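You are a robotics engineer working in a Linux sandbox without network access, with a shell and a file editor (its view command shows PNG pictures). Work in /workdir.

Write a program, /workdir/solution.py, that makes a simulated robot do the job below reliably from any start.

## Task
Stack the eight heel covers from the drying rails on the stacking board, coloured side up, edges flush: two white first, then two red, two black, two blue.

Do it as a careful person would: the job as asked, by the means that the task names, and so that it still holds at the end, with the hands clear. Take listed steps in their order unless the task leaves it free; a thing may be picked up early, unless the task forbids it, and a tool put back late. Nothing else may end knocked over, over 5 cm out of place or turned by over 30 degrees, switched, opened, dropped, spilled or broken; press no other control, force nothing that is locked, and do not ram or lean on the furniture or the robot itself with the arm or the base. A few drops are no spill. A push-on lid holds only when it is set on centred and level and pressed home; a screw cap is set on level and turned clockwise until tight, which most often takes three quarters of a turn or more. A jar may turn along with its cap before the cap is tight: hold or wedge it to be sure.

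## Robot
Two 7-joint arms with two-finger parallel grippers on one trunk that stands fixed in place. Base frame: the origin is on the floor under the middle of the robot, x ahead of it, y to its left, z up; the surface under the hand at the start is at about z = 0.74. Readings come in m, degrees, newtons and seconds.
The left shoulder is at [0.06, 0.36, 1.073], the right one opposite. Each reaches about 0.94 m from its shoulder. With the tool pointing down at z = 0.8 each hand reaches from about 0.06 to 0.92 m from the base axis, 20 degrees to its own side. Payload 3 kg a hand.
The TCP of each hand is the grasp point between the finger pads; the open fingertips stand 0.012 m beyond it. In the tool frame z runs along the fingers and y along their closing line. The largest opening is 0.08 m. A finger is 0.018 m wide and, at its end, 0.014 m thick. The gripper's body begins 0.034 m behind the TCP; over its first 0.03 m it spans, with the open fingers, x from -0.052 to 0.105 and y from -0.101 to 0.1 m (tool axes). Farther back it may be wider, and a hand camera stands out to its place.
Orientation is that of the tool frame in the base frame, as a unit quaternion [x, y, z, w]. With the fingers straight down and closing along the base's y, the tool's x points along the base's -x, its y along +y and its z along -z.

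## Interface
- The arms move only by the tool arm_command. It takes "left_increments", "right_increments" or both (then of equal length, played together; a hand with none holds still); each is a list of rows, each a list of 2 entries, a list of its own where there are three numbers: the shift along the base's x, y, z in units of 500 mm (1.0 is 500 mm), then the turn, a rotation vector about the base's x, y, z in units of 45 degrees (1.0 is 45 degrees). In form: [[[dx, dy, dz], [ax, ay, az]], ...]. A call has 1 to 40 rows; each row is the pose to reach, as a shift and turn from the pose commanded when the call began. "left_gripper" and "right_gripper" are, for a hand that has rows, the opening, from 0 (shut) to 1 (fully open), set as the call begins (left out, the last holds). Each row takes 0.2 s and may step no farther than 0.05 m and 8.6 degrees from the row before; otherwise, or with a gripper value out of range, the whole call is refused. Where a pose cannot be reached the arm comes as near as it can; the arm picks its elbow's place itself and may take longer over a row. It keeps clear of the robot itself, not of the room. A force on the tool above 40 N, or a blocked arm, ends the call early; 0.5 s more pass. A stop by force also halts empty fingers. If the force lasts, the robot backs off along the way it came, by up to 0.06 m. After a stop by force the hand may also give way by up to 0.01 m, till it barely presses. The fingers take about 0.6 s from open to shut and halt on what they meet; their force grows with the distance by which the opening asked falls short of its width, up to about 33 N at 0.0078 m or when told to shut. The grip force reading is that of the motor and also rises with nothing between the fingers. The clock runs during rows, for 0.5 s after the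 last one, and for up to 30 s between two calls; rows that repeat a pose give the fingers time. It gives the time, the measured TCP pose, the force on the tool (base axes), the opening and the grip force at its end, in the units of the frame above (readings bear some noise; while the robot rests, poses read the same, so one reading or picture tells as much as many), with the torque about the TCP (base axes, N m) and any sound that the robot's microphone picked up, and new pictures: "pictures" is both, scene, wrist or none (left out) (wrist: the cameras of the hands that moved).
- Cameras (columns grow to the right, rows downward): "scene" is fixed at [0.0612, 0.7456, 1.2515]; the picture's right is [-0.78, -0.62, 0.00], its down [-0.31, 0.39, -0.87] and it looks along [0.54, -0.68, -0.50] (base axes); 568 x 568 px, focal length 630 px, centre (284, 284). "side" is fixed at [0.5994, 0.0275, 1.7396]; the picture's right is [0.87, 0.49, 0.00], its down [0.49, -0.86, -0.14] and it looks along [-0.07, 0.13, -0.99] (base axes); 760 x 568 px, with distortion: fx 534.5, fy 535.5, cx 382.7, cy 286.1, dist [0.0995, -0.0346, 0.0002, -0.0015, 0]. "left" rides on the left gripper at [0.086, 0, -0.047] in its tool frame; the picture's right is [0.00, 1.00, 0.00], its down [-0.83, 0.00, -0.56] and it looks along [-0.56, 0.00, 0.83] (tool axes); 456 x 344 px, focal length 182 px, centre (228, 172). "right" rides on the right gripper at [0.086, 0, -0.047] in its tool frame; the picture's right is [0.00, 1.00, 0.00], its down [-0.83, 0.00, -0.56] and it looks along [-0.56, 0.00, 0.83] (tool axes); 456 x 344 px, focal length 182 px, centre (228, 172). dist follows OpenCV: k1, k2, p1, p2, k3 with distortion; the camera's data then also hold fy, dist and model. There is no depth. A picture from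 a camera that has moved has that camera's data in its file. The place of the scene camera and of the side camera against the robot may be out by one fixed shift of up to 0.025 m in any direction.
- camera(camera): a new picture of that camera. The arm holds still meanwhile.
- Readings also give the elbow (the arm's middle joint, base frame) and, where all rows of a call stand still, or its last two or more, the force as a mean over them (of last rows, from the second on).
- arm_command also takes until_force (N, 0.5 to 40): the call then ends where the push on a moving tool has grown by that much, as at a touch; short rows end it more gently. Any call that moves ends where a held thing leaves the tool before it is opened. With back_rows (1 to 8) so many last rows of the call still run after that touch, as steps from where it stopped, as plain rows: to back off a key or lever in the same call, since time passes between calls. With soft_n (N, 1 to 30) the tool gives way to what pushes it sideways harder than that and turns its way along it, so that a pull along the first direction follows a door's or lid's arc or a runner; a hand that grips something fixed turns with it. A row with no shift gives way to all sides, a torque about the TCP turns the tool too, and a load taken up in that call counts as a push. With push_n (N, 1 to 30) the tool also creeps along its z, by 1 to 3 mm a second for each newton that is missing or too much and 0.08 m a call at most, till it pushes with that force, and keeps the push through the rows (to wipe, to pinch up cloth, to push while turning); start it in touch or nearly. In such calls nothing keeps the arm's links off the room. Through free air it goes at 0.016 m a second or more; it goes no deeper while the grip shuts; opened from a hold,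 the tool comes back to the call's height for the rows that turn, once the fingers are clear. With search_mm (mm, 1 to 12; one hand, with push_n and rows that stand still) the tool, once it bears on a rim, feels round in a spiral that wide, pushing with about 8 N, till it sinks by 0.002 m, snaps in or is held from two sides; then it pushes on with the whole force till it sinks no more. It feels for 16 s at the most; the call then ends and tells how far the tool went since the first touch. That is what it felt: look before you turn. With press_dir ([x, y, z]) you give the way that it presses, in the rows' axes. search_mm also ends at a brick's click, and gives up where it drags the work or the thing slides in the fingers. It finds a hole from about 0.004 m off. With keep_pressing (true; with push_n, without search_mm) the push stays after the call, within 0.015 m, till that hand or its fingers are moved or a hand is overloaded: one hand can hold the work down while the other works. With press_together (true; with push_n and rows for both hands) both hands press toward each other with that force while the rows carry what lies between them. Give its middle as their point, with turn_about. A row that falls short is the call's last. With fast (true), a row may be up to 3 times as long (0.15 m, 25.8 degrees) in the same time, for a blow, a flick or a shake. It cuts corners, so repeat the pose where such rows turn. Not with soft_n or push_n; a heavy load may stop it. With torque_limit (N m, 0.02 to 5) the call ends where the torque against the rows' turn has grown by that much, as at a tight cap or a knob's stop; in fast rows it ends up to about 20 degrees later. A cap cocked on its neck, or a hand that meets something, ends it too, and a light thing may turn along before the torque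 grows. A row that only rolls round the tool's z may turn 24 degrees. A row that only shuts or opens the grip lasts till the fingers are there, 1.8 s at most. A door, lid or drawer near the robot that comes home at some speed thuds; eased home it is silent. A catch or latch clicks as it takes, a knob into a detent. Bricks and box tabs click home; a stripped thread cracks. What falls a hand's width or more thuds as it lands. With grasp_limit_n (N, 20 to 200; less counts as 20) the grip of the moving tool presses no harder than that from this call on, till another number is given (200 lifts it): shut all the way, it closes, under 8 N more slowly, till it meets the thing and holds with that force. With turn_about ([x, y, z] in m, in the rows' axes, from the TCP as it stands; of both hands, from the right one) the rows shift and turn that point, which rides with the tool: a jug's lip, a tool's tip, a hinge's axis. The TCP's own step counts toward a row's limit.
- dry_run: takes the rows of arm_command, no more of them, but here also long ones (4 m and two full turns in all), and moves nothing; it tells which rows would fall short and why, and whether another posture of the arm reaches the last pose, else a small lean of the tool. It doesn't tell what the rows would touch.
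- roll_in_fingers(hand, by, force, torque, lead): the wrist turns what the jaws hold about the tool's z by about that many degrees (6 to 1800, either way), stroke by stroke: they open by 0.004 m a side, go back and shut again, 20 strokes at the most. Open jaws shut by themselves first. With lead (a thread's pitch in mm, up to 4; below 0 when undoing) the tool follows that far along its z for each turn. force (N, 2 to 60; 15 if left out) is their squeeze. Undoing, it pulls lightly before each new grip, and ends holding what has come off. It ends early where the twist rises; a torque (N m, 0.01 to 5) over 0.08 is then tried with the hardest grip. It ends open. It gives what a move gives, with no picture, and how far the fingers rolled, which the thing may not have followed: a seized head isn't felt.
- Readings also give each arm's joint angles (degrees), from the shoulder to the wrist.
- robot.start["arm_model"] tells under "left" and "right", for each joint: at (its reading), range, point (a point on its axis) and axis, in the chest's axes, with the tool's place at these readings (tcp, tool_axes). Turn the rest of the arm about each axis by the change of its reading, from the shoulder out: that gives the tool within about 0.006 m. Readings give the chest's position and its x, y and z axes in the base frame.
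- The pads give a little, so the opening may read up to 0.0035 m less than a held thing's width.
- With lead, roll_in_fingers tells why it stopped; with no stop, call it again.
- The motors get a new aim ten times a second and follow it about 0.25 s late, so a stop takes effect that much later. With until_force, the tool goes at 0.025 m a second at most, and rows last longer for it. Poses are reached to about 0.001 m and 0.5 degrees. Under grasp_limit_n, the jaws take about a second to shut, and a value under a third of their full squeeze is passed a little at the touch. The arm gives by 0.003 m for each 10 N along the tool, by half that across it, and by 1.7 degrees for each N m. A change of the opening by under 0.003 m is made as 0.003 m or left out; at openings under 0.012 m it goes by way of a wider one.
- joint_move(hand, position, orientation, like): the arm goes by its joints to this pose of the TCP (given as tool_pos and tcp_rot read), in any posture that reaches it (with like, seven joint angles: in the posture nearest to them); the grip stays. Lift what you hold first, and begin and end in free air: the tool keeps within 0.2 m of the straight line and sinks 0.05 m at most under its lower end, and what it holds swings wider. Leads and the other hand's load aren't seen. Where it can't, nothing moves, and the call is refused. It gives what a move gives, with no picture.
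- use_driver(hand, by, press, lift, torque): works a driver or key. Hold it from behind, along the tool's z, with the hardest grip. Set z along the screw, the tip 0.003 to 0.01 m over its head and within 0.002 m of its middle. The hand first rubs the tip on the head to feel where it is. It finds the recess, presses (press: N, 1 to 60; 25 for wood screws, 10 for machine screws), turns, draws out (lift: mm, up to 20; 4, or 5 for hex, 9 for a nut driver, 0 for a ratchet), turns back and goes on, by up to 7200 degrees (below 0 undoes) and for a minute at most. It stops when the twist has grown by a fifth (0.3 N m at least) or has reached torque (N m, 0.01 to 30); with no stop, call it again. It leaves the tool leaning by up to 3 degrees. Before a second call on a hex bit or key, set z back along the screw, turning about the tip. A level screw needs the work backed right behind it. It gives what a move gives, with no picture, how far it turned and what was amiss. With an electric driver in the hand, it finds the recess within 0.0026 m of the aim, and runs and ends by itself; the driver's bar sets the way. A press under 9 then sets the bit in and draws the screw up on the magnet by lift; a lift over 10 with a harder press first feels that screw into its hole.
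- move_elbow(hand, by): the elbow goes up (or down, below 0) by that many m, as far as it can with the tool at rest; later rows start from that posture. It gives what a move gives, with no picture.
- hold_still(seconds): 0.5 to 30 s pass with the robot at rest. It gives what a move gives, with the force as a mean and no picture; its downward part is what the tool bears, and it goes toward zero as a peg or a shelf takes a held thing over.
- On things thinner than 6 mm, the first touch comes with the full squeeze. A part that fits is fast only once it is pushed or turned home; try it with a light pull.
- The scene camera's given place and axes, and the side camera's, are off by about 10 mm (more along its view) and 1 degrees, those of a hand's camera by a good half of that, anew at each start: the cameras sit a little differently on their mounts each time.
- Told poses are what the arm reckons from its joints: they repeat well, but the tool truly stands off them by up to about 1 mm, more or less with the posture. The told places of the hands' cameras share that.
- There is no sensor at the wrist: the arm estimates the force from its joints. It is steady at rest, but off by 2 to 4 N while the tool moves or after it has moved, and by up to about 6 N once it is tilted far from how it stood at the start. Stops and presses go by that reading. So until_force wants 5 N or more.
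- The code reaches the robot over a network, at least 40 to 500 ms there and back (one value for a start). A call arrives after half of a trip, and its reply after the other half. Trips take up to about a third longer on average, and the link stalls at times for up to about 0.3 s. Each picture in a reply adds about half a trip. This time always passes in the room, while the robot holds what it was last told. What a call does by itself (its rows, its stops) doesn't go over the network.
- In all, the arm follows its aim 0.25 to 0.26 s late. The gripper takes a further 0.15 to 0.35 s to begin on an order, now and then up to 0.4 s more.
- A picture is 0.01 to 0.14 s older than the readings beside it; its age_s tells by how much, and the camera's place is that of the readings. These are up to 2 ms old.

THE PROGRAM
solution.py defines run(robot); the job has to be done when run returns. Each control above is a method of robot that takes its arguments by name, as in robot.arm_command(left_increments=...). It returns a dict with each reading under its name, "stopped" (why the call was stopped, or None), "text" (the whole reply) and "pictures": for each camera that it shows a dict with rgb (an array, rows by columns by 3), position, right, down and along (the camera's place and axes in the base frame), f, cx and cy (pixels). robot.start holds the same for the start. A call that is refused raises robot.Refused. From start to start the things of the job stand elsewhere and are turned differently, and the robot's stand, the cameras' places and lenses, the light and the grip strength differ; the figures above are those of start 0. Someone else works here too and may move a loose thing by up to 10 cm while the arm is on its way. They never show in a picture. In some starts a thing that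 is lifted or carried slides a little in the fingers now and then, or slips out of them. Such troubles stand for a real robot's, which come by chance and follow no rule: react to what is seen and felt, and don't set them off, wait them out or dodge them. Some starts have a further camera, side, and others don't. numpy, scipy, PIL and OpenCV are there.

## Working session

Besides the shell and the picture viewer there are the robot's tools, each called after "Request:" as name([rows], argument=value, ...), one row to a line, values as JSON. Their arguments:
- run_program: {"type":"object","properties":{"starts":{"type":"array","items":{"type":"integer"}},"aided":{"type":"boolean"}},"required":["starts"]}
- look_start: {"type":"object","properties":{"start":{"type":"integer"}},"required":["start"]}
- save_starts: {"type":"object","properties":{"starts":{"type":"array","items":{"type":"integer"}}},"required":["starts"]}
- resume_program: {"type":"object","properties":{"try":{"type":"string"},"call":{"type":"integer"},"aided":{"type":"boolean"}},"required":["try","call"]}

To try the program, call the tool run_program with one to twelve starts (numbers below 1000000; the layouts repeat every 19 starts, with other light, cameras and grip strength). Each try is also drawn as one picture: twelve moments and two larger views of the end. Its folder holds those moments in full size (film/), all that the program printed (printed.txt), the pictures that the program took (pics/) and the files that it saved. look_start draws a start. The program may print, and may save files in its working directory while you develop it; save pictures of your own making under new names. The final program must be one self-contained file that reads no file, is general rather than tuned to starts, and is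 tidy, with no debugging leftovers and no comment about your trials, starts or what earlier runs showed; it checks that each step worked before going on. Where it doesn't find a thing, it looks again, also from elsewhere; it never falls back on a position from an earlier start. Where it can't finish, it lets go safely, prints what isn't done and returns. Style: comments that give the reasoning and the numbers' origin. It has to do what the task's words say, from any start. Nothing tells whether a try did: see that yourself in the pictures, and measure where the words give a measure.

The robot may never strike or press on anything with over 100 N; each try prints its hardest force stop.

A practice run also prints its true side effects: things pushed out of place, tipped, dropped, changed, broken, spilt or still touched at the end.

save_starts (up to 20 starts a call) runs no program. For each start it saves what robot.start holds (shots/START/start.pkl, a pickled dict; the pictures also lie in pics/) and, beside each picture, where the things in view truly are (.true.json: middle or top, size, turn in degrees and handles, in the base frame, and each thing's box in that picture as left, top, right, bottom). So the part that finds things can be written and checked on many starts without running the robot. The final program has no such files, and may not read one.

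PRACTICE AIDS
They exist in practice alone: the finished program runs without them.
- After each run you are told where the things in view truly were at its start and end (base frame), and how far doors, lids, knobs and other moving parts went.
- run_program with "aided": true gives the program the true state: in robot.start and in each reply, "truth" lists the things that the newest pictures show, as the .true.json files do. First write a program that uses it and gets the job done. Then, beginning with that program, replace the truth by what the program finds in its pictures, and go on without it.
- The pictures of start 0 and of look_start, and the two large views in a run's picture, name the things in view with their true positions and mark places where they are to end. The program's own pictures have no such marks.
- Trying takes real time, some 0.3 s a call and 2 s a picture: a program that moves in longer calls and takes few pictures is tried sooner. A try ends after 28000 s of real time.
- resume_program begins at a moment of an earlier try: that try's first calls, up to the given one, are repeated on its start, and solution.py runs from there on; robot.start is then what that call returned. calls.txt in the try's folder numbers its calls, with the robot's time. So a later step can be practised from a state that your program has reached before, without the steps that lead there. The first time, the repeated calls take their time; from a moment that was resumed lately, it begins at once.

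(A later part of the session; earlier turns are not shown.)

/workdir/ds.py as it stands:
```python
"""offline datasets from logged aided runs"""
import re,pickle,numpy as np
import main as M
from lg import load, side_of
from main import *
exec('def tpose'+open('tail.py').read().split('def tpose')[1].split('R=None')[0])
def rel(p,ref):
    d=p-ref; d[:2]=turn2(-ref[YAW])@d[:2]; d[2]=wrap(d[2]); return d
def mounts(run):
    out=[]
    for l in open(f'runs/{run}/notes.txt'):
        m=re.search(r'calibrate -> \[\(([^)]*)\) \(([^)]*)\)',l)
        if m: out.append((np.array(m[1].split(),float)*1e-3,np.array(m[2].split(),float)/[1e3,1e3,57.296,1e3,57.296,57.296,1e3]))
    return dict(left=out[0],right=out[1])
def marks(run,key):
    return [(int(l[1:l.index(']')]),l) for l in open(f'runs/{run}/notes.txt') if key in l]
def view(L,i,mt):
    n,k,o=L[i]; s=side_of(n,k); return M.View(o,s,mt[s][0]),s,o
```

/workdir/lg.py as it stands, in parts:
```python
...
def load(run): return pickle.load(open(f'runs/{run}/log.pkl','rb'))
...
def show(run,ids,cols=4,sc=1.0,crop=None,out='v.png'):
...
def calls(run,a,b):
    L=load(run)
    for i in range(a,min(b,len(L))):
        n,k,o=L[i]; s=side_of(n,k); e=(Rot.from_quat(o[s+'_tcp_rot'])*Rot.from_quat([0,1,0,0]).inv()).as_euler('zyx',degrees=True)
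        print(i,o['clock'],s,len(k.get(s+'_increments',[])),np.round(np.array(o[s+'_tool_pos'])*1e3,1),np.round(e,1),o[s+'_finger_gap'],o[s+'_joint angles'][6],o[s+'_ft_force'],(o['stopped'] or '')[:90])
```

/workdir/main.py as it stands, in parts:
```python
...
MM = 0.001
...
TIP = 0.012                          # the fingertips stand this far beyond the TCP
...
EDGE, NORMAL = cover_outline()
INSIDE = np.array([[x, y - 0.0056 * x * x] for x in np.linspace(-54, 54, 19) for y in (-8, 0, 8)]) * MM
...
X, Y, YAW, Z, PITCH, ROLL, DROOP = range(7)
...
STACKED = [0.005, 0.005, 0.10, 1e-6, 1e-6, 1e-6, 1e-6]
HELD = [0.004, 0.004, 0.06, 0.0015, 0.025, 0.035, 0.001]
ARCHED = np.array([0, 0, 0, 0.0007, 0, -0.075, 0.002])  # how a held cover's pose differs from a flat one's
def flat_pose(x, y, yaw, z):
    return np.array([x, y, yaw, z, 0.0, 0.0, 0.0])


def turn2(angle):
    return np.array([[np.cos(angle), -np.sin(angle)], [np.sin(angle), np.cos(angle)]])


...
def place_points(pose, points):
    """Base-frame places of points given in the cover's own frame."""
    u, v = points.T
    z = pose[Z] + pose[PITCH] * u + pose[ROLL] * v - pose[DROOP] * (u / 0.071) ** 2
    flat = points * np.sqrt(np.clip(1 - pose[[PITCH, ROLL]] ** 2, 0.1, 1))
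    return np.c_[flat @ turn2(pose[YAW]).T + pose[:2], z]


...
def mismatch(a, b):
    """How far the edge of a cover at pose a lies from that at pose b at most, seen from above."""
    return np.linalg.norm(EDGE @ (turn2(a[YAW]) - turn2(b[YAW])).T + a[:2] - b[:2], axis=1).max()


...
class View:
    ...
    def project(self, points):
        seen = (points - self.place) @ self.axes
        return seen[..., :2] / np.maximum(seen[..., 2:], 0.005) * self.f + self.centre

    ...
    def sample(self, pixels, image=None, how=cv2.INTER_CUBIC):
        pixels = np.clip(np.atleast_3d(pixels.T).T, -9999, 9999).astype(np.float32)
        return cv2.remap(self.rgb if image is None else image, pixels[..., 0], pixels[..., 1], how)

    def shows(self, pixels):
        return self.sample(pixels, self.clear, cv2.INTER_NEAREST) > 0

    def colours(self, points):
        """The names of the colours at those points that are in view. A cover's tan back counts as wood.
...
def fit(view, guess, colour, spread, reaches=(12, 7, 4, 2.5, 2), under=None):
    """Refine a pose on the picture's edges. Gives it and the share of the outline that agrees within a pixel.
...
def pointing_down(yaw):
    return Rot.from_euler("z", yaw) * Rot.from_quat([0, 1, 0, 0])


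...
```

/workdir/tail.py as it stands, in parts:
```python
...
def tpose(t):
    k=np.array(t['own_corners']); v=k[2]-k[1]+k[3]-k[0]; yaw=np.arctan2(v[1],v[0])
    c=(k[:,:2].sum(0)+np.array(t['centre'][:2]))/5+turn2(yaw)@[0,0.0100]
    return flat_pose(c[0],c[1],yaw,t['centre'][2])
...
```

Request:
run_program(starts=[304,310,312,308], aided=true)

```text
start 304: the program ran to its end; ended at 685 s after 203 calls; force stops 1, the hardest at 40 N; side effects: none; picture: runs/017_start304/film.png
truly, at the start (base frame, m): heel cover middle [0.545, 0.394, 0.77], its own corners [[0.514, 0.417, 0.771], [0.488, 0.371, 0.77], [0.602, 0.371, 0.77], [0.576, 0.417, 0.771]], 100% lying open; heel cover middle [0.545, -0.058, 0.77], its own corners [[0.514, -0.035, 0.771], [0.488, -0.081, 0.77], [0.602, -0.081, 0.77], [0.576, -0.035, 0.771]], 100% lying open; heel cover middle [0.545, 0.472, 0.77], its own corners [[0.514, 0.495, 0.771], [0.488, 0.449, 0.77], [0.602, 0.449, 0.77], [0.576, 0.495, 0.771]], 100% lying open; heel cover middle [0.545, -0.214, 0.77], its own corners [[0.514, -0.191, 0.771], [0.488, -0.237, 0.77], [0.602, -0.237, 0.77], [0.576, -0.191, 0.771]], 100% lying open; heel cover middle [0.545, 0.238, 0.77], its own corners [[0.514, 0.261, 0.771], [0.488, 0.215, 0.77], [0.602, 0.215, 0.77], [0.576, 0.261, 0.771]], 100% lying open; heel cover middle [0.545, -0.136, 0.77], its own corners [[0.514, -0.113, 0.771], [0.488, -0.159, 0.77], [0.602, -0.159, 0.77], [0.576, -0.113, 0.771]], 100% lying open; heel cover middle [0.545, 0.316, 0.77], its own corners [[0.514, 0.339, 0.771], [0.488, 0.293, 0.77], [0.602, 0.293, 0.77], [0.576, 0.339, 0.771]], 100% lying open; heel cover middle [0.545, -0.292, 0.77], its own corners [[0.514, -0.269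, 0.771], [0.488, -0.315, 0.77], [0.602, -0.315, 0.77], [0.576, -0.269, 0.771]], 100% lying open; stacking board middle [0.527, 0.102, 0.747], turned 84.0 degrees; silver trim plate middle [0.365, 0.84, 0.744], turned -112.0 degrees
truly, at the end (base frame, m): heel cover middle [0.527, 0.105, 0.757], its own corners [[0.556, 0.079, 0.756], [0.587, 0.122, 0.756], [0.473, 0.134, 0.756], [0.494, 0.086, 0.757]], 100% lying open; heel cover middle [0.527, 0.105, 0.756], its own corners [[0.556, 0.08, 0.756], [0.586, 0.123, 0.756], [0.472, 0.133, 0.756], [0.494, 0.085, 0.756]], 100% lying open; heel cover middle [0.528, 0.106, 0.758], its own corners [[0.556, 0.08, 0.758], [0.587, 0.122, 0.757], [0.473, 0.134, 0.758], [0.494, 0.086, 0.758]], 100% lying open; heel cover middle [0.527, 0.105, 0.759], its own corners [[0.556, 0.079, 0.759], [0.587, 0.122, 0.758], [0.473, 0.133, 0.759], [0.495, 0.085, 0.759]], 100% lying open; heel cover middle [0.527, 0.106, 0.761], its own corners [[0.556, 0.08, 0.761], [0.587, 0.123, 0.761], [0.473, 0.134, 0.761], [0.494, 0.086, 0.761]], 100% lying open; heel cover middle [0.527, 0.105, 0.76], its own corners [[0.556, 0.079, 0.76], [0.586, 0.122, 0.76], [0.473, 0.134, 0.76], [0.494, 0.086, 0.76]], 100% lying open; heel cover middle [0.528, 0.105, 0.762], its own corners [[0.556, 0.079, 0.762], [0.587, 0.122, 0.762], [0.473, 0.135, 0.762], [0.494, 0.086, 0.762]], 100% lying open; heel cover middle [0.527, 0.105, 0.763], its own corners [[0.556, 0.079, 0.763], [0.587, 0.122, 0.763], [0.473, 0.133, 0.763], [0.494, 0.085, 0.763]], 100% lying open; stacking board middle [0.527, 0.102, 0.747], turned 84.0 degrees
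All eight covers are stacked.

start 310: the program ran to its end; ended at 666 s after 211 calls; force stops 0; side effects: none; picture: runs/017_start310/film.png
truly, at the start (base frame, m): heel cover middle [0.645, 0.394, 0.77], its own corners [[0.614, 0.417, 0.771], [0.588, 0.371, 0.77], [0.702, 0.371, 0.77], [0.676, 0.417, 0.771]], 100% lying open; heel cover middle [0.645, -0.058, 0.77], its own corners [[0.614, -0.035, 0.771], [0.588, -0.081, 0.77], [0.702, -0.081, 0.77], [0.676, -0.035, 0.771]], 100% lying open; heel cover middle [0.645, 0.472, 0.77], its own corners [[0.614, 0.495, 0.771], [0.588, 0.449, 0.77], [0.702, 0.449, 0.77], [0.676, 0.495, 0.771]], 100% lying open; heel cover middle [0.645, -0.214, 0.77], its own corners [[0.614, -0.191, 0.771], [0.588, -0.237, 0.77], [0.702, -0.237, 0.77], [0.676, -0.191, 0.771]], 100% lying open; heel cover middle [0.645, 0.238, 0.77], its own corners [[0.614, 0.261, 0.771], [0.588, 0.215, 0.77], [0.702, 0.215, 0.77], [0.676, 0.261, 0.771]], 100% lying open; heel cover middle [0.645, -0.136, 0.77], its own corners [[0.614, -0.113, 0.771], [0.588, -0.159, 0.77], [0.702, -0.159, 0.77], [0.676, -0.113, 0.771]], 100% lying open; heel cover middle [0.645, 0.316, 0.77], its own corners [[0.614, 0.339, 0.771], [0.588, 0.293, 0.77], [0.702, 0.293, 0.77], [0.676, 0.339, 0.771]], 100% lying open; heel cover middle [0.645, -0.292, 0.77], its own corners [[0.614, -0.269, 0.771], [0.588, -0.315, 0.77], [0.702, -0.315, 0.77], [0.676, -0.269, 0.771]], 100% lying open; stacking board middle [0.675, 0.062, 0.747], turned 78.0 degrees
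truly, at the end (base frame, m): heel cover middle [0.676, 0.066, 0.757], its own corners [[0.702, 0.038, 0.757], [0.737, 0.077, 0.756], [0.624, 0.1, 0.756], [0.641, 0.05, 0.757]], 100% lying open; heel cover middle [0.676, 0.064, 0.756], its own corners [[0.702, 0.037, 0.756], [0.737, 0.076, 0.756], [0.624, 0.098, 0.756], [0.642, 0.048, 0.756]], 100% lying open; heel cover middle [0.676, 0.066, 0.758], its own corners [[0.702, 0.038, 0.757], [0.737, 0.077, 0.757], [0.624, 0.099, 0.757], [0.641, 0.05, 0.758]], 100% lying open; heel cover middle [0.676, 0.065, 0.759], its own corners [[0.702, 0.037, 0.758], [0.736, 0.077, 0.759], [0.624, 0.098, 0.758], [0.641, 0.049, 0.759]], 100% lying open; heel cover middle [0.676, 0.066, 0.761], its own corners [[0.701, 0.038, 0.761], [0.736, 0.077, 0.761], [0.624, 0.1, 0.761], [0.641, 0.05, 0.761]], 100% lying open; heel cover middle [0.676, 0.065, 0.76], its own corners [[0.702, 0.036, 0.76], [0.736, 0.076, 0.76], [0.624, 0.099, 0.759], [0.641, 0.049, 0.76]], 100% lying open; heel cover middle [0.676, 0.066, 0.762], its own corners [[0.701, 0.038, 0.762], [0.736, 0.077, 0.762], [0.624, 0.1, 0.762], [0.641, 0.05, 0.762]], 100% lying open; heel cover middle [0.676, 0.065, 0.763], its own corners [[0.701, 0.037, 0.763], [0.736, 0.076, 0.763], [0.624, 0.099, 0.763], [0.641, 0.049, 0.763]], 100% lying open; stacking board middle [0.675, 0.062, 0.747], turned 78.0 degrees; silver trim plate middle [0.465, 0.84, 0.744], turned -112.0 degrees
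All eight covers are stacked.

start 312: the program ran to its end; ended at 429 s after 138 calls; force stops 0; side effects: none; picture: runs/017_start312/film.png
truly, at the start (base frame, m): heel cover middle [0.545, 0.294, 0.77], its own corners [[0.514, 0.317, 0.771], [0.488, 0.271, 0.77], [0.602, 0.271, 0.77], [0.576, 0.317, 0.771]], 100% lying open; heel cover middle [0.545, -0.158, 0.77], its own corners [[0.514, -0.135, 0.771], [0.488, -0.181, 0.77], [0.602, -0.181, 0.77], [0.576, -0.135, 0.771]], 100% lying open; heel cover middle [0.545, 0.372, 0.77], its own corners [[0.514, 0.395, 0.771], [0.488, 0.349, 0.77], [0.602, 0.349, 0.77], [0.576, 0.395, 0.771]], 100% lying open; heel cover middle [0.545, -0.314, 0.77], its own corners [[0.514, -0.291, 0.771], [0.488, -0.337, 0.77], [0.602, -0.337, 0.77], [0.576, -0.291, 0.771]], 100% lying open; heel cover middle [0.545, 0.138, 0.77], its own corners [[0.514, 0.161, 0.771], [0.488, 0.115, 0.77], [0.602, 0.115, 0.77], [0.576, 0.161, 0.771]], 100% lying open; heel cover middle [0.545, -0.236, 0.77], its own corners [[0.514, -0.213, 0.771], [0.488, -0.259, 0.77], [0.602, -0.259, 0.77], [0.576, -0.213, 0.771]], 100% lying open; heel cover middle [0.545, 0.216, 0.77], its own corners [[0.514, 0.239, 0.771], [0.488, 0.193, 0.77], [0.602, 0.193, 0.77], [0.576, 0.239, 0.771]], 100% lying open; heel cover middle [0.545, -0.392, 0.77], its own corners [[0.514, -0.369, 0.771], [0.488, -0.415, 0.77], [0.602, -0.415, 0.77], [0.576, -0.369, 0.771]], 100% lying open; stacking board middle [0.429, -0.007, 0.747], turned -38.0 degrees
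truly, at the end (base frame, m): heel cover middle [0.43, -0.007, 0.757], its own corners [[0.393, -0.017, 0.756], [0.413, -0.066, 0.757], [0.483, 0.024, 0.756], [0.431, 0.031, 0.756]], 100% lying open; heel cover middle [0.43, -0.007, 0.756], its own corners [[0.394, -0.018, 0.756], [0.413, -0.067, 0.756], [0.484, 0.024, 0.756], [0.432, 0.031, 0.756]], 100% lying open; heel cover middle [0.43, -0.007, 0.758], its own corners [[0.393, -0.017, 0.757], [0.412, -0.066, 0.757], [0.483, 0.024, 0.757], [0.431, 0.031, 0.758]], 100% lying open; heel cover middle [0.431, -0.007, 0.759], its own corners [[0.394, -0.017, 0.759], [0.413, -0.066, 0.758], [0.484, 0.024, 0.758], [0.432, 0.031, 0.759]], 100% lying open; heel cover middle [0.431, -0.009, 0.761], its own corners [[0.394, -0.019, 0.761], [0.413, -0.068, 0.76], [0.485, 0.022, 0.76], [0.433, 0.029, 0.761]], 100% lying open; heel cover middle [0.43, -0.007, 0.76], its own corners [[0.393, -0.017, 0.76], [0.412, -0.066, 0.759], [0.484, 0.023, 0.759], [0.432, 0.031, 0.76]], 100% lying open; heel cover middle [0.431, -0.008, 0.762], its own corners [[0.394, -0.019, 0.762], [0.414, -0.067, 0.761], [0.484, 0.023, 0.761], [0.432, 0.03, 0.762]], 100% lying open; heel cover middle [0.43, -0.007, 0.763], its own corners [[0.393, -0.018, 0.763], [0.413, -0.067, 0.763], [0.484, 0.023, 0.763], [0.432, 0.031, 0.763]], 100% lying open; stacking board middle [0.429, -0.007, 0.747], turned -38.0 degrees; silver trim plate middle [0.365, 0.74, 0.744], turned -112.0 degrees; white block heel middle [0.3, 0.81, 0.762], turned -98.0 degrees
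All eight covers are stacked.

start 308: the program ran to its end; ended at 868 s after 303 calls; force stops 0; side effects: none; picture: runs/017_start308/film.png
truly, at the start (base frame, m): heel cover middle [0.545, 0.394, 0.77], its own corners [[0.514, 0.417, 0.771], [0.488, 0.371, 0.77], [0.602, 0.371, 0.77], [0.576, 0.417, 0.771]], 100% lying open; heel cover middle [0.545, -0.058, 0.77], its own corners [[0.514, -0.035, 0.771], [0.488, -0.081, 0.77], [0.602, -0.081, 0.77], [0.576, -0.035, 0.771]], 100% lying open; heel cover middle [0.545, 0.472, 0.77], its own corners [[0.514, 0.495, 0.771], [0.488, 0.449, 0.77], [0.602, 0.449, 0.77], [0.576, 0.495, 0.771]], 100% lying open; heel cover middle [0.545, -0.214, 0.77], its own corners [[0.514, -0.191, 0.771], [0.488, -0.237, 0.77], [0.602, -0.237, 0.77], [0.576, -0.191, 0.771]], 100% lying open; heel cover middle [0.545, 0.238, 0.77], its own corners [[0.514, 0.261, 0.771], [0.488, 0.215, 0.77], [0.602, 0.215, 0.77], [0.576, 0.261, 0.771]], 100% lying open; heel cover middle [0.545, -0.136, 0.77], its own corners [[0.514, -0.113, 0.771], [0.488, -0.159, 0.77], [0.602, -0.159, 0.77], [0.576, -0.113, 0.771]], 100% lying open; heel cover middle [0.545, 0.316, 0.77], its own corners [[0.514, 0.339, 0.771], [0.488, 0.293, 0.77], [0.602, 0.293, 0.77], [0.576, 0.339, 0.771]], 100% lying open; heel cover middle [0.545, -0.292, 0.77], its own corners [[0.514, -0.269, 0.771], [0.488, -0.315, 0.77], [0.602, -0.315, 0.77], [0.576, -0.269, 0.771]], 100% lying open; stacking board middle [0.595, 0.106, 0.747], turned 130.0 degrees
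truly, at the end (base frame, m): heel cover middle [0.594, 0.107, 0.757], its own corners [[0.632, 0.11, 0.757], [0.624, 0.162, 0.756], [0.535, 0.089, 0.756], [0.584, 0.07, 0.757]], 100% lying open; heel cover middle [0.595, 0.108, 0.756], its own corners [[0.633, 0.111, 0.756], [0.623, 0.162, 0.756], [0.536, 0.088, 0.756], [0.585, 0.071, 0.756]], 100% lying open; heel cover middle [0.594, 0.108, 0.758], its own corners [[0.632, 0.111, 0.758], [0.623, 0.162, 0.757], [0.535, 0.089, 0.757], [0.585, 0.071, 0.758]], 100% lying open; heel cover middle [0.595, 0.108, 0.759], its own corners [[0.633, 0.111, 0.759], [0.623, 0.162, 0.759], [0.536, 0.089, 0.759], [0.585, 0.071, 0.759]], 100% lying open; heel cover middle [0.594, 0.108, 0.761], its own corners [[0.632, 0.111, 0.761], [0.623, 0.163, 0.761], [0.535, 0.089, 0.761], [0.585, 0.071, 0.761]], 100% lying open; heel cover middle [0.594, 0.108, 0.76], its own corners [[0.633, 0.11, 0.76], [0.624, 0.162, 0.76], [0.536, 0.089, 0.76], [0.585, 0.071, 0.76]], 100% lying open; heel cover middle [0.594, 0.108, 0.762], its own corners [[0.632, 0.11, 0.762], [0.624, 0.162, 0.762], [0.535, 0.09, 0.762], [0.584, 0.071, 0.762]], 100% lying open; heel cover middle [0.547, -0.275, 0.77], its own corners [[0.579, -0.296, 0.771], [0.603, -0.25, 0.769], [0.489, -0.254, 0.77], [0.517, -0.299, 0.771]], 100% lying open; stacking board middle [0.595, 0.106, 0.747], turned 130.0 degrees; silver trim plate middle [0.365, 0.84, 0.744], turned -112.0 degrees
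Not done (a blue cover could not be stacked). Still to be stacked: blue.
```

```bash
cd /workdir && grep -n "STOP" runs/017_start304/notes.txt | cut -c1-200; awk '/> stack blue/{c++} c>=2' runs/017_start308/notes.txt | cut -c1-150 | head -120
```

```text
3:[6] STOP stopped in row 7 (left hand): the force on the tool changed by as much as was asked; the commanded p
21:[31] STOP stopped in row 7 (right hand): the force on the tool passed its limit at 40 N (the readings are from
[181] > stack blue(545.6 -282.0 -0.1 770.9 -0.1 0.1 1.4)
[183]    fit tried blue (0.1 0.4 0.2 -0.3 0.2 -0.2 0.1) 1.00 mm 0.7
[183] locate -> True
[186]    fit still_held blue (2.2 -0.2 -0.3 4.3 2.6 10.0 3.1) 0.39 mm 2.3
[186] still_held -> False
[186] > put_back right 0.00
[189] pick -> False
[191]    fit tried blue (0.4 -0.4 0.0 -0.2 0.2 -0.3 0.2) 1.00 mm 0.6
[191] locate -> True
[194]    fit still_held blue (1.4 0.1 -0.3 4.4 2.2 9.9 3.4) 0.43 mm 1.5
[194] still_held -> False
[194] > put_back right 0.00
[197] pick -> False
[199]    fit tried blue (-0.5 -0.1 0.1 -0.1 0.1 -0.2 0.2) 1.00 mm 0.5
[199] locate -> True
[202]    fit still_held blue (2.2 0.3 -0.4 4.2 1.9 10.0 3.6) 0.42 mm 2.3
[202] still_held -> False
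[202] > put_back right 0.00
[205] pick -> False
[207]    fit tried blue (0.2 -0.4 0.0 -0.3 0.2 -0.2 0.2) 1.00 mm 0.5
[207] locate -> True
[210]    fit still_held blue (2.5 0.1 0.1 5.2 2.5 11.0 3.2) 0.42 mm 2.6
[210] still_held -> False
[210] > put_back right 0.00
[213] pick -> False
[215]    fit tried blue (0.5 0.1 -0.1 -0.2 0.1 -0.1 0.1) 1.00 mm 0.5
[215] locate -> True
[218]    fit still_held blue (2.0 -0.2 -0.2 4.3 3.0 9.5 2.9) 0.42 mm 2.1
[218] still_held -> False
[218] > put_back right 0.00
[221] pick -> False
[223]    fit tried blue (0.1 -0.5 0.1 -0.3 0.2 -0.1 0.2) 1.00 mm 0.6
[223] locate -> True
[226]    fit still_held blue (1.6 0.0 -0.2 4.8 2.6 9.5 3.1) 0.41 mm 1.7
[226] still_held -> False
[226] > put_back right 0.00
[229] pick -> False
[231]    fit tried blue (0.3 0.1 0.2 -0.4 0.2 -0.2 0.3) 1.00 mm 0.5
[231] locate -> True
[234]    fit still_held blue (1.8 -0.2 -0.3 4.5 2.5 9.5 3.1) 0.42 mm 1.9
[234] still_held -> False
[234] > put_back right 0.00
[237] pick -> False
[239]    fit tried blue (0.0 -0.2 0.0 -0.5 0.1 -0.1 0.1) 1.00 mm 0.2
[239] locate -> True
[242]    fit still_held blue (1.5 -0.3 -0.4 4.7 2.8 9.3 3.2) 0.41 mm 1.7
[242] still_held -> False
[242] > put_back right 0.00
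[245] pick -> False
[247]    fit tried blue (-0.6 -0.2 0.1 -0.1 0.1 -0.2 0.2) 1.00 mm 0.7
[247] locate -> True
[250]    fit still_held blue (2.9 -2.3 -1.4 0.8 4.1 5.6 1.9) 0.31 mm 4.8
[250] still_held -> False
[250] > put_back right 0.00
[253] pick -> False
[255]    fit tried blue (0.0 0.2 0.1 -0.0 0.1 -0.2 0.8) 1.00 mm 0.3
[255] locate -> True
[258]    fit still_held blue (1.3 0.1 -0.0 4.6 2.7 9.7 3.0) 0.41 mm 1.4
[258] still_held -> True
[258] pick -> True
[258] > put_back right 3.14
[263]    fit tried blue (-0.6 0.6 0.6 0.1 -0.2 -0.4 0.9) 1.00 mm 1.3
[263] locate -> True
[266]    fit still_held blue (-2.1 0.1 0.9 3.8 -3.1 9.6 2.9) 0.42 mm 2.4
[266] still_held -> True
[266] pick -> True
[267]    fit still_held blue (-1.5 -0.2 1.2 2.1 -3.6 6.4 2.0) 0.32 mm 2.1
[267] still_held -> True
[267]    fit lay blue (0.2 0.2 -0.3 -0.0 -0.0 0.0 0.0) 0.83 mm 0.6
[268]    fit still_held blue (-0.8 -1.1 2.9 2.0 -3.1 4.1 1.1) 0.24 mm 4.6
[268] still_held -> False
[268] > put_back right
[273]    fit tried blue (-0.0 0.3 -0.0 -0.3 -0.2 -0.4 0.8) 1.00 mm 0.3
[273] locate -> True
[276]    fit still_held blue (-1.9 0.1 1.1 4.3 -2.8 10.0 3.0) 0.42 mm 2.3
[276] still_held -> True
[276] pick -> True
[277]    fit still_held blue (-2.3 -0.5 1.6 2.3 -3.8 5.5 1.9) 0.29 mm 3.1
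[277] still_held -> True
[277]    fit lay blue (-0.2 0.6 -0.4 -0.0 -0.0 0.0 0.0) 0.83 mm 1.1
[278]    fit still_held blue (-1.4 -0.8 3.2 2.2 -3.3 3.9 1.1) 0.23 mm 4.8
[278] still_held -> False
[278] > put_back right
[283]    fit tried blue (-0.8 0.5 0.3 -0.3 -0.1 -0.4 0.9) 1.00 mm 1.2
[283] locate -> True
[286]    fit still_held blue (-1.9 -0.0 0.7 4.5 -3.2 9.4 3.0) 0.42 mm 2.1
[286] still_held -> True
[286] pick -> True
[287]    fit still_held blue (-1.1 -0.7 1.5 2.6 -3.7 5.6 1.8) 0.29 mm 2.6
[287] still_held -> True
[287]    fit lay blue (0.2 0.4 -0.3 -0.0 -0.0 0.0 0.0) 0.83 mm 0.9
[288]    fit still_held blue (-1.0 -0.7 3.2 2.1 -3.2 3.8 1.0) 0.22 mm 4.6
[288] still_held -> False
[288] > put_back right
[293]    fit tried blue (-0.0 0.3 0.2 -0.4 -0.1 -0.4 0.8) 0.99 mm 0.5
[293] locate -> True
[296]    fit still_held blue (-1.8 0.3 0.7 5.3 -3.1 9.9 3.2) 0.42 mm 2.1
[296] still_held -> True
[296] pick -> True
[297]    fit still_held blue (-1.2 -0.7 1.8 2.5 -3.6 5.4 1.8) 0.28 mm 2.9
[297] still_held -> True
[297]    fit lay blue (0.2 0.2 -0.3 -0.0 -0.0 0.0 0.0) 0.82 mm 0.5
[298]    fit still_held blue (-0.9 -1.2 3.9 1.9 -2.7 3.1 0.9) 0.20 mm 6.0
[298] still_held -> False
[298] > put_back right
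[303] clock 868.30
```

```bash
cd /workdir && sed -n 12,30p runs/017_start304/notes.txt | cut -c1-260; python -c "
import lg
lg.calls('017_start304',27,34)
lg.show('017_start308',[183,186,194,258,266,267,268,170],4,1.0)"
```

```text
[18] RING left 90
[19] RING left 120
[20] RING left 150
[21] RING left 180
[24] contours -> [[white (545.0 404.0 0.0 771.2 -0.0 0.2 0.8)] [blue (545.3 325.9 -0.0 770.2 -0.3 -0.1 0.9)] [red (544.5 481.7 0.3 771.2 -0.1 -0.0 0.1)] [black (545.1 247.5 0.0 769.9 -0.4 0.2 0.8)]]
[26] contours -> [[white (544.7 -50.3 0.6 756.8 -0.5 -1.4 1.7)] [blue (541.2 324.7 0.3 756.6 -0.3 0.8 0.9)] [wood (524.1 91.8 174.5 741.6 0.0 -0.2 0.2)] [black (542.5 247.4 0.3 754.7 -0.2 2.0 0.4)] [black (545.4 -130.2 0.6 755.3 -1.0 0.6 0.2)]]
[27] contours -> [[white (543.5 -50.0 0.5 756.4 -0.7 -1.3 2.0)] [wood (522.7 91.4 174.7 742.2 0.8 0.3 0.2)] [red (545.3 -207.0 0.5 755.5 -0.6 -0.9 1.5)] [black (541.5 247.3 1.0 754.2 -0.9 0.5 0.8)] [black (545.8 -130.0 0.4 752.8 -1.2 -0.9 0.6)]]
[28] contours -> [[white (543.2 -50.6 0.3 757.7 -1.0 -1.0 1.6)] [red (544.6 -207.9 0.4 756.3 -0.7 -0.5 1.2)] [wood (522.5 90.9 174.3 742.6 0.0 -0.3 0.7)] [black (541.1 247.8 0.2 753.3 -0.6 0.8 0.8)] [black (544.3 -130.2 0.2 755.1 -1.3 1.2 0.0)]]
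[28] find_stack -> [wood (522.5 90.9 174.3 742.6 0.0 -0.3 0.7)]
[31] STOP stopped in row 7 (right hand): the force on the tool passed its limit at 40 N (the readings are from
[36] calibrate -> [(3.0 5.9 -11.1 -12.1 -5.2 8.6) (525.3 93.9 174.0 755.1 0.0 0.0 0.0)]
[37]    fit tried wood (0.1 0.0 0.0 0.0 -0.0 -0.0 -0.0) 0.97 mm 0.1
[37] aim -> True
[38] RING right -60
[39] RING right -30
[40] RING right 0
[41] RING right 30
[42] RING right 60
[43] RING right 90
27 105.0 right 7 [471.1  29.8 979.9] [-0.1 -0.1 -0.1] 0.05 44.1 [-0.2, -1.8, 0.7] 
28 109.6 right 7 [570.7  30.  980.2] [-0.1  0.  -0.1] 0.05 37.7 [0.2, -1.3, 1.9] 
29 114.2 right 7 [523.2  90.8 900.5] [-0.1 -0.1 -0.1] 0.05 45.4 [-0.9, 0.5, 1.6] 
30 117.3 right 6 [518.5  90.9 774.6] [-6.1  0.  -0.1] 0.05 51.5 [-1.6, -1.7, 2.0] 
31 119.7 right 8 [518.6  91.6 767.1] [-6.1  0.  -0.2] 0.05 51.5 [0.0, -0.2, 0.6] stopped in row 7 (right hand): the force on the tool passed its limit at 40 N (the reading
32 122.0 right 7 [518.6  91.7 816. ] [-6.1  0.  -0.1] 0.05 51.4 [-0.2, -1.5, 1.9] 
33 123.8 right 4 [527.9 131.1 811. ] [ 0.1  0.1 -0. ] 0.08 47.7 [0.9, -0.1, 2.5] 
```

View /workdir/v.png

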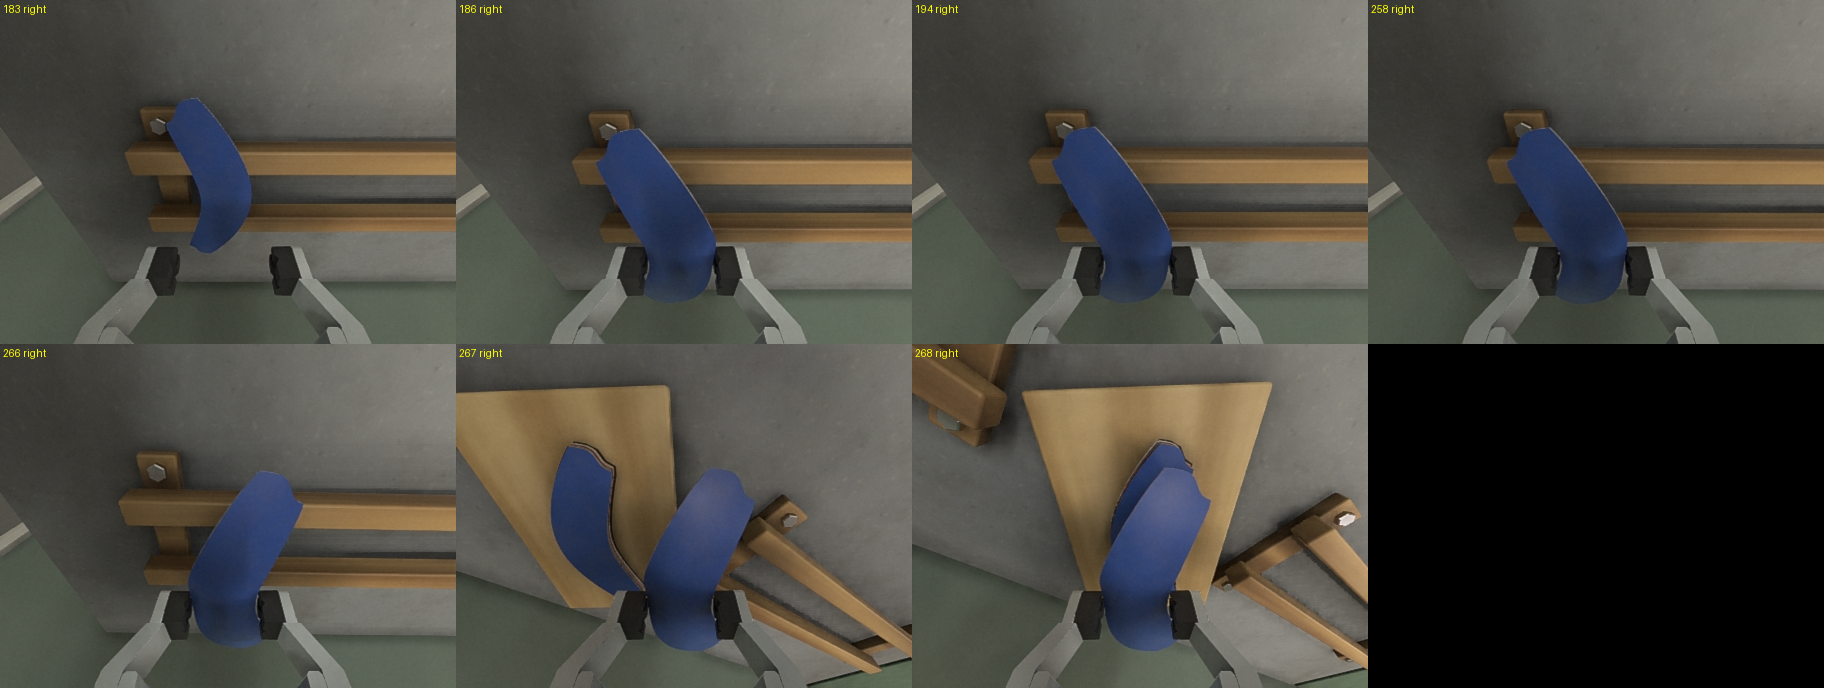

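```bash
cd /workdir && cat > t14.py <<'E'
from ds import *
run='017_start308'; L=load(run); mt=mounts(run)
for i in (186,194,258,266,268):
    v,s,o=view(L,i,mt)
    tool=Rot.from_quat(o[s+'_tcp_rot']); yaw=(tool*pointing_down(0).inv()).as_rotvec()[2]
    best=None
    for fl in (0,np.pi):
      for nm,A in (('arched',ARCHED),('humped',np.array([0,0,0,0.006,0,0.12,0.006]))):
        g=flat_pose(*v.tcp[:2],yaw+fl,v.tcp[2]-TIP)+A
        p,sh=fit(v,g,'blue',HELD,(12,7,4,2.5))
        if sh>0.25:
            px=v.project(place_points(p,INSIDE)); c=v.sample(px).reshape(-1,3)[v.shows(px).ravel()]
            names=v.colours(place_points(p,INSIDE))
            print(i,nm,np.round(rel(p,g)*[1e3,1e3,57.3,1e3,57.3,57.3,1e3],1),round(sh,2),dict(zip(*np.unique(names,return_counts=True))),np.round(c[names!='blue'][:5]).tolist())
E
python t14.py
```

```text
186 arched [ 2.2 -0.1 -0.3  4.3  2.6 10.   3.1] 0.39 {np.str_('black'): np.int64(14), np.str_('blue'): np.int64(43)} [[49.0, 60.0, 75.0], [45.0, 54.0, 70.0], [51.0, 61.0, 75.0], [49.0, 58.0, 71.0], [47.0, 58.0, 74.0]]
186 humped [1.6 0.8 0.1 0.6 0.5 1.4 1.1] 0.45 {np.str_('black'): np.int64(12), np.str_('blue'): np.int64(45)} [[49.0, 61.0, 74.0], [48.0, 57.0, 71.0], [48.0, 57.0, 73.0], [50.0, 60.0, 76.0], [52.0, 61.0, 74.0]]
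194 arched [ 1.4  0.1 -0.3  4.4  2.4  9.7  3.3] 0.42 {np.str_('black'): np.int64(13), np.str_('blue'): np.int64(43)} [[45.0, 54.0, 70.0], [43.0, 53.0, 69.0], [47.0, 57.0, 72.0], [48.0, 58.0, 71.0], [43.0, 52.0, 68.0]]
194 humped [0.7 1.1 0.2 0.8 0.4 1.2 1.2] 0.51 {np.str_('black'): np.int64(13), np.str_('blue'): np.int64(44)} [[42.0, 51.0, 66.0], [46.0, 55.0, 70.0], [45.0, 55.0, 70.0], [44.0, 53.0, 69.0], [49.0, 59.0, 73.0]]
258 arched [1.3 0.2 0.2 4.6 2.7 9.7 3. ] 0.41 {np.str_('black'): np.int64(11), np.str_('blue'): np.int64(45)} [[41.0, 51.0, 65.0], [43.0, 52.0, 66.0], [44.0, 53.0, 66.0], [47.0, 57.0, 70.0], [46.0, 55.0, 68.0]]
258 humped [0.5 1.4 0.8 1.2 0.5 1.4 0.8] 0.48 {np.str_('black'): np.int64(12), np.str_('blue'): np.int64(45)} [[41.0, 50.0, 65.0], [40.0, 50.0, 63.0], [41.0, 51.0, 65.0], [43.0, 52.0, 66.0], [44.0, 53.0, 65.0]]
266 arched [-2.1  0.   0.8  3.8 -3.1  9.6  2.9] 0.42 {np.str_('black'): np.int64(1), np.str_('blue'): np.int64(54)} [[39.0, 48.0, 62.0]]
266 humped [-1.4  0.9  0.2  0.4 -1.1  1.3  0.8] 0.5 {np.str_('black'): np.int64(1), np.str_('blue'): np.int64(55)} [[39.0, 48.0, 62.0]]
268 arched [-1.5 -0.2  2.4  3.1 -3.2  7.5  1.4] 0.28 {np.str_('blue'): np.int64(54)} []
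268 humped [-0.8  0.8  1.3  1.9 -2.4  2.7  1.3] 0.43 {np.str_('blue'): np.int64(56)} []
```

```bash
cd /workdir && cat > t15.py <<'E'
"""collect face colours of held / lying covers, with the bench's colour"""
from ds import *
import glob,os
from multiprocessing import Pool
HUMP=np.array([0,0.0,0,0.006,0,0.12,0.006])
def one(run):
    L=load(run); mt=mounts(run); out=[]
    for i,l in marks(run,'fit still_held'):
        col=l.split()[3]
        v,s,o=view(L,i,mt)
        tool=Rot.from_quat(o[s+'_tcp_rot']); yaw=(tool*pointing_down(0).inv()).as_rotvec()[2]
        F=[]
        for fl in (0,np.pi):
            for nm,A in (('arched',ARCHED),('humped',HUMP)):
                g=flat_pose(*v.tcp[:2],yaw+fl,v.tcp[2]-TIP)+A
                p,sh=fit(v,g,col,HELD,(12,7,4,2.5)); F.append((sh,nm,p,g))
        sh,nm,p,g=max(F,key=lambda f:f[0])
        px=v.project(place_points(p,INSIDE)); c=v.sample(px).reshape(-1,3)[v.shows(px).ravel()]
        upper=v.rgb[:len(v.rgb)*2//3:4,::4].reshape(-1,3); gr=upper.min(1)/(upper.max(1)+1)
        wb=np.median(upper[gr>=min(0.75,np.percentile(gr,80))],axis=0)
        out.append(dict(run=run,i=i,col=col,mode=nm,sh=sh,p=p,g=g,c=c,wb=wb,F=F,names=v.colours(place_points(p,INSIDE))))
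    return out
runs=[os.path.basename(d) for p in ('014','016','017') for d in sorted(glob.glob(f'runs/{p}_*'))]
with Pool(os.cpu_count()) as P: D=sum(P.map(one,runs),[])
pickle.dump(D,open('held2.pkl','wb')); print(len(D))
E
nproc; time OMP_NUM_THREADS=1 python t15.py; python - <<'E'
import pickle,numpy as np
D=pickle.load(open('/workdir/held2.pkl','rb'))
for col in ('white','red','black','blue'):
    d=[x for x in D if x['col']==col]
    s=np.array([np.mean(x['names']==col) for x in d])
    print(col,len(d),'right share pct',np.round(np.percentile(s,[0,2,10,50]),2),'humped',sum(x['mode']=='humped' for x in d),'share',np.round(np.percentile([x['sh'] for x in d],[0,2,10,50]),2))
    c=np.vstack([x['c'] for x in d]); w=np.vstack([x['c']/x['wb']*x['wb'][1] for x in d])
    for nm,a in (('raw',c),('wb',w)):
        r,g,b=a.T
        print('   ',nm,'(r-8)/g',np.round(np.percentile((r-8)/g,[.2,2,50,98,99.8]),2),'(b-8)/r',np.round(np.percentile((b-8)/r,[.2,2,50,98,99.8]),2),'(r-8)/b',np.round(np.percentile((r-8)/b,[.2,2,50,98,99.8]),2))
print(np.round(np.percentile([x['wb']/x['wb'][1] for x in D],[0,50,100],axis=0),2))
E
```

```text
2
581
white 142 right share pct [1. 1. 1. 1.] humped 18 share [0.43 0.44 0.49 0.53]
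    raw (r-8)/g [0.84 0.86 0.95 1.   1.01] (b-8)/r [0.83 0.86 0.96 1.09 1.13] (r-8)/b [0.79 0.81 0.93 1.03 1.06]
    wb (r-8)/g [0.91 0.92 0.97 1.   1.01] (b-8)/r [0.82 0.85 0.93 0.98 0.99] (r-8)/b [0.89 0.91 0.96 1.01 1.04]
red 139 right share pct [0.8  0.95 1.   1.  ] humped 30 share [0.47 0.48 0.51 0.55]
    raw (r-8)/g [1.67 1.95 2.7  3.71 4.01] (b-8)/r [0.13 0.15 0.24 0.34 0.42] (r-8)/b [1.76 2.08 2.88 4.07 4.53]
    wb (r-8)/g [1.73 1.98 2.75 3.74 4.06] (b-8)/r [0.12 0.15 0.23 0.32 0.4 ] (r-8)/b [1.9  2.2  2.99 4.12 4.53]
black 138 right share pct [1. 1. 1. 1.] humped 48 share [0.44 0.45 0.49 0.54]
    raw (r-8)/g [0.49 0.57 0.75 0.89 0.93] (b-8)/r [0.55 0.62 0.77 0.92 0.98] (r-8)/b [0.48 0.57 0.76 0.91 0.96]
    wb (r-8)/g [0.53 0.61 0.76 0.89 0.92] (b-8)/r [0.55 0.61 0.74 0.84 0.87] (r-8)/b [0.56 0.64 0.79 0.9  0.94]
blue 162 right share pct [0.75 0.77 0.98 1.  ] humped 59 share [0.43 0.45 0.47 0.55]
    raw (r-8)/g [0.39 0.44 0.58 0.72 0.79] (b-8)/r [1.27 1.43 2.05 2.69 2.99] (r-8)/b [0.21 0.24 0.34 0.52 0.59]
    wb (r-8)/g [0.41 0.47 0.59 0.71 0.78] (b-8)/r [1.38 1.51 1.99 2.5  2.65] (r-8)/b [0.23 0.27 0.36 0.49 0.56]
[[0.9  1.   0.91]
 [0.99 1.   1.03]
 [1.04 1.   1.09]]
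real	0m57.347s
user	1m40.883s
sys	0m0.694s
```

```bash
cd /workdir && cat > t16.py <<'E'
from ds import *
import glob,os
W=[];B=[]
runs=[os.path.basename(d) for p in ('014','016','017') for d in sorted(glob.glob(f'runs/{p}_*'))]
for run in runs:
    if run.endswith('201'): continue
    L=load(run); mt=mounts(run)
    for i,l in marks(run,'lies_flush -> True'):
        v,s,o=view(L,i,mt); t=mt[s][1]
        P=np.vstack([place_points(t,EDGE+NORMAL*k*MM) for k in (6,9)])
        px=v.project(P); W.append(v.sample(px).reshape(-1,3)[v.shows(px).ravel()])
        u=v.rgb[:230:8,::8].reshape(-1,3); B.append(u[u.min(1)/(u.max(1)+1)>0.72])
for nm,a in (('wood',np.vstack(W)),('grey',np.vstack(B))):
    r,g,b=a.T
    q=[0.01,.2,2,50,98,99.8,99.99]
    print(nm,'(r-8)/g',np.round(np.percentile((r-8)/g,q),2),'(b-8)/r',np.round(np.percentile((b-8)/r,q),2),'(r-8)/b',np.round(np.percentile((r-8)/b,q),2))
D=pickle.load(open('held2.pkl','rb'))
for m in ('arched','humped'):
    d=np.array([rel(x['p'],x['g']) for x in D if x['mode']==m])*[1e3,1e3,57.3,1e3,57.3,57.3,1e3]
    mm=np.array([mismatch(x['p'],x['g']) for x in D if x['mode']==m])*1e3
    print(m,len(d),'mean',np.round(d.mean(0),1),'sd',np.round(d.std(0),1),'mismatch',np.round(np.percentile(mm,[50,90,99,100]),1))
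# how clear is the mode?
for m in ('arched','humped'):
    for x in D:
        x['ab']=[max(f[0] for f in x['F'] if f[1]==k) for k in ('arched','humped')]
A=np.array([[x['p'][ROLL]*57.3,(x['p'][Z]-x['g'][Z]+(0.0007 if x['mode']=='arched' else 0.006))*1e3,x['mode']=='humped',x['ab'][0]-x['ab'][1]] for x in D])
print(np.histogram(A[:,0],np.arange(-10,14,1.5))); print(np.histogram(A[A[:,2]==1,0],np.arange(-10,14,1.5))[0])
E
python t16.py
```

```text
wood (r-8)/g [0.5  0.57 0.97 1.11 1.18 1.31 1.96] (b-8)/r [0.14 0.37 0.46 0.57 0.8  2.12 2.46] (r-8)/b [0.27 0.34 1.   1.5  1.74 1.9  2.78]
grey (r-8)/g [0.33 0.59 0.75 0.91 1.03 1.08 1.2 ] (b-8)/r [0.27 0.53 0.68 0.96 1.09 1.15 1.21] (r-8)/b [0.35 0.57 0.73 0.89 1.17 1.3  1.33]
arched 426 mean [ 0.   0.4  0.1 -0.3  0.  -0.1  0.2] sd [0.5 0.4 0.8 0.8 1.1 1.2 0.5] mismatch [1.2 2.3 2.9 3.1]
humped 155 mean [-0.   0.4  0.1 -3.4 -0.3 -7.1 -2.6] sd [0.8 0.5 1.  2.5 1.1 4.9 2.1] mismatch [1.7 2.8 3.6 3.6]
(array([  0,   6,  84, 173, 230,  46,   4,   0,   0,   0,   0,  10,  24,
         3,   0]), array([-10. ,  -8.5,  -7. ,  -5.5,  -4. ,  -2.5,  -1. ,   0.5,   2. ,
         3.5,   5. ,   6.5,   8. ,   9.5,  11. ,  12.5]))
[ 0  0  1 10 71 32  4  0  0  0  0 10 24  3  0]
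```

```bash
cd /workdir && cat > t17.py <<'E'
from ds import *
import sys,glob,os
def truth_last(L):
    for n,k,o in L[::-1]:
        T=[t for t in o.get('truth',[]) if t['name']=='heel cover']
        B=[t for t in o.get('truth',[]) if t['name']=='stacking board']
        if len(T)==8 and B: return T,B[0]
for run in sorted(map(os.path.basename,glob.glob('runs/%s_*'%sys.argv[1]))):
    L=load(run); mt=mounts(run); print(run)
    T,B=truth_last(L)
    P=np.array([tpose(t) for t in T]); ok=np.linalg.norm(P[:,:2]-mt['left'][1][:2],axis=1)<0.02
    ref=P[ok].mean(0); ref[2]=P[0,2]
    d=np.array([rel(p,ref) for p in P])*1e3
    print('  true y L',np.round(d[0::2,1][ok[0::2]],1),'R',np.round(d[1::2,1][ok[1::2]],1),'| x L',np.round(d[0::2,0][ok[0::2]],1),'R',np.round(d[1::2,0][ok[1::2]],1))
    for side in ('left','right'):
        t=mt[side][1]; rows=[]
        for i,l in marks(run,'RING '+side):
            v,s,o=view(L,i,mt); p,sh=fit(v,t,'wood',STACKED)
            tool=Rot.from_quat(o[s+'_tcp_rot']); a=(tool*pointing_down(0).inv()).as_rotvec()[2]
            rows.append([a,*(p-t)[:3],sh])
        r=np.array(rows); a=r[:,0]
        A=np.vstack([np.c_[np.ones(9),np.zeros(9),np.cos(a),-np.sin(a)],np.c_[np.zeros(9),np.ones(9),np.sin(a),np.cos(a)]])
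        x,res,*_=np.linalg.lstsq(A,np.r_[r[:,1],r[:,2]]*1e3,rcond=None)
        i=marks(run,'aim ->')[side=='right'][0]; v,s,o=view(L,i,mt); a0=(Rot.from_quat(o[s+'_tcp_rot'])*pointing_down(0).inv()).as_rotvec()[2]
        print('  ',side,'centre',np.round(x[:2],2),'bias(tool)',np.round(x[2:],2),'rms %.2f'%np.sqrt(res[0]/18),'bias in cover frame',np.round(turn2(a0-t[YAW])@x[2:],2),'yaw',np.round(r[:,3]*57.3,2))
E
python t17.py 017
```

```text
017_start304
  true y L [ 0.1 -0.4 -0.5 -0.2] R [0.1 0.4 0.1 0.4] | x L [ 0.1 -0.1  0.  -0.1] R [ 0.2 -0.3  0.3 -0.1]
   left centre [ 0.09 -0.18] bias(tool) [-0.    0.26] rms 0.12 bias in cover frame [ 0.   -0.26] yaw [-0.16 -0.05 -0.1  -0.17 -0.15 -0.11 -0.02 -0.01  0.02]
   right centre [-0.1  -0.09] bias(tool) [-0.04  0.14] rms 0.11 bias in cover frame [ 0.04 -0.14] yaw [-0.09 -0.16  0.02 -0.04 -0.2  -0.2  -0.2  -0.09 -0.02]
017_start308
  true y L [ 0.2 -0.3 -0.4 -0.3] R [0.3 0.1 0.3] | x L [ 0.5  0.1 -0.1  0.3] R [-0.3 -0.4 -0.2]
   left centre [-0.09 -0.24] bias(tool) [-0.03  0.  ] rms 0.10 bias in cover frame [ 0.03 -0.01] yaw [ 0.02 -0.07  0.02  0.04  0.08  0.13  0.17  0.13  0.  ]
   right centre [-0.07 -0.16] bias(tool) [0.05 0.13] rms 0.09 bias in cover frame [-0.05 -0.13] yaw [ 0.02 -0.03 -0.01 -0.    0.02  0.02  0.05  0.06 -0.01]
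017_start310
  true y L [-0.6 -0.5 -0.6 -0.6] R [0.9 0.4 0.6 0.4] | x L [-0.  -0.1  0.4  0.4] R [-0.6 -0.1 -0.   0.2]
   left centre [-0.19 -0.01] bias(tool) [ 0.16 -0.01] rms 0.15 bias in cover frame [-0.16  0.01] yaw [-0.16  0.04 -0.1  -0.16 -0.12 -0.13 -0.08 -0.1  -0.13]
   right centre [-0.12  0.2 ] bias(tool) [ 0.12 -0.16] rms 0.13 bias in cover frame [-0.12  0.16] yaw [-0.22 -0.16 -0.08 -0.09 -0.26 -0.28 -0.21 -0.19 -0.06]
017_start312
  true y L [ 0.7  0.9 -1.4 -0.8] R [0.  0.1 0.5 0. ] | x L [ 0.1 -0.  -0.6 -0.3] R [ 0.1  0.6  0.2 -0.1]
   left centre [-0.36  0.19] bias(tool) [ 0.13 -0.24] rms 0.21 bias in cover frame [ 0.13 -0.24] yaw [ 0.13  0.11  0.04  0.12 -0.07 -0.01 -0.11 -0.19 -0.25]
   right centre [-0.23  0.31] bias(tool) [ 0.26 -0.45] rms 0.21 bias in cover frame [ 0.26 -0.45] yaw [-0.13  0.14  0.11  0.01  0.03  0.08 -0.02 -0.18 -0.18]
```

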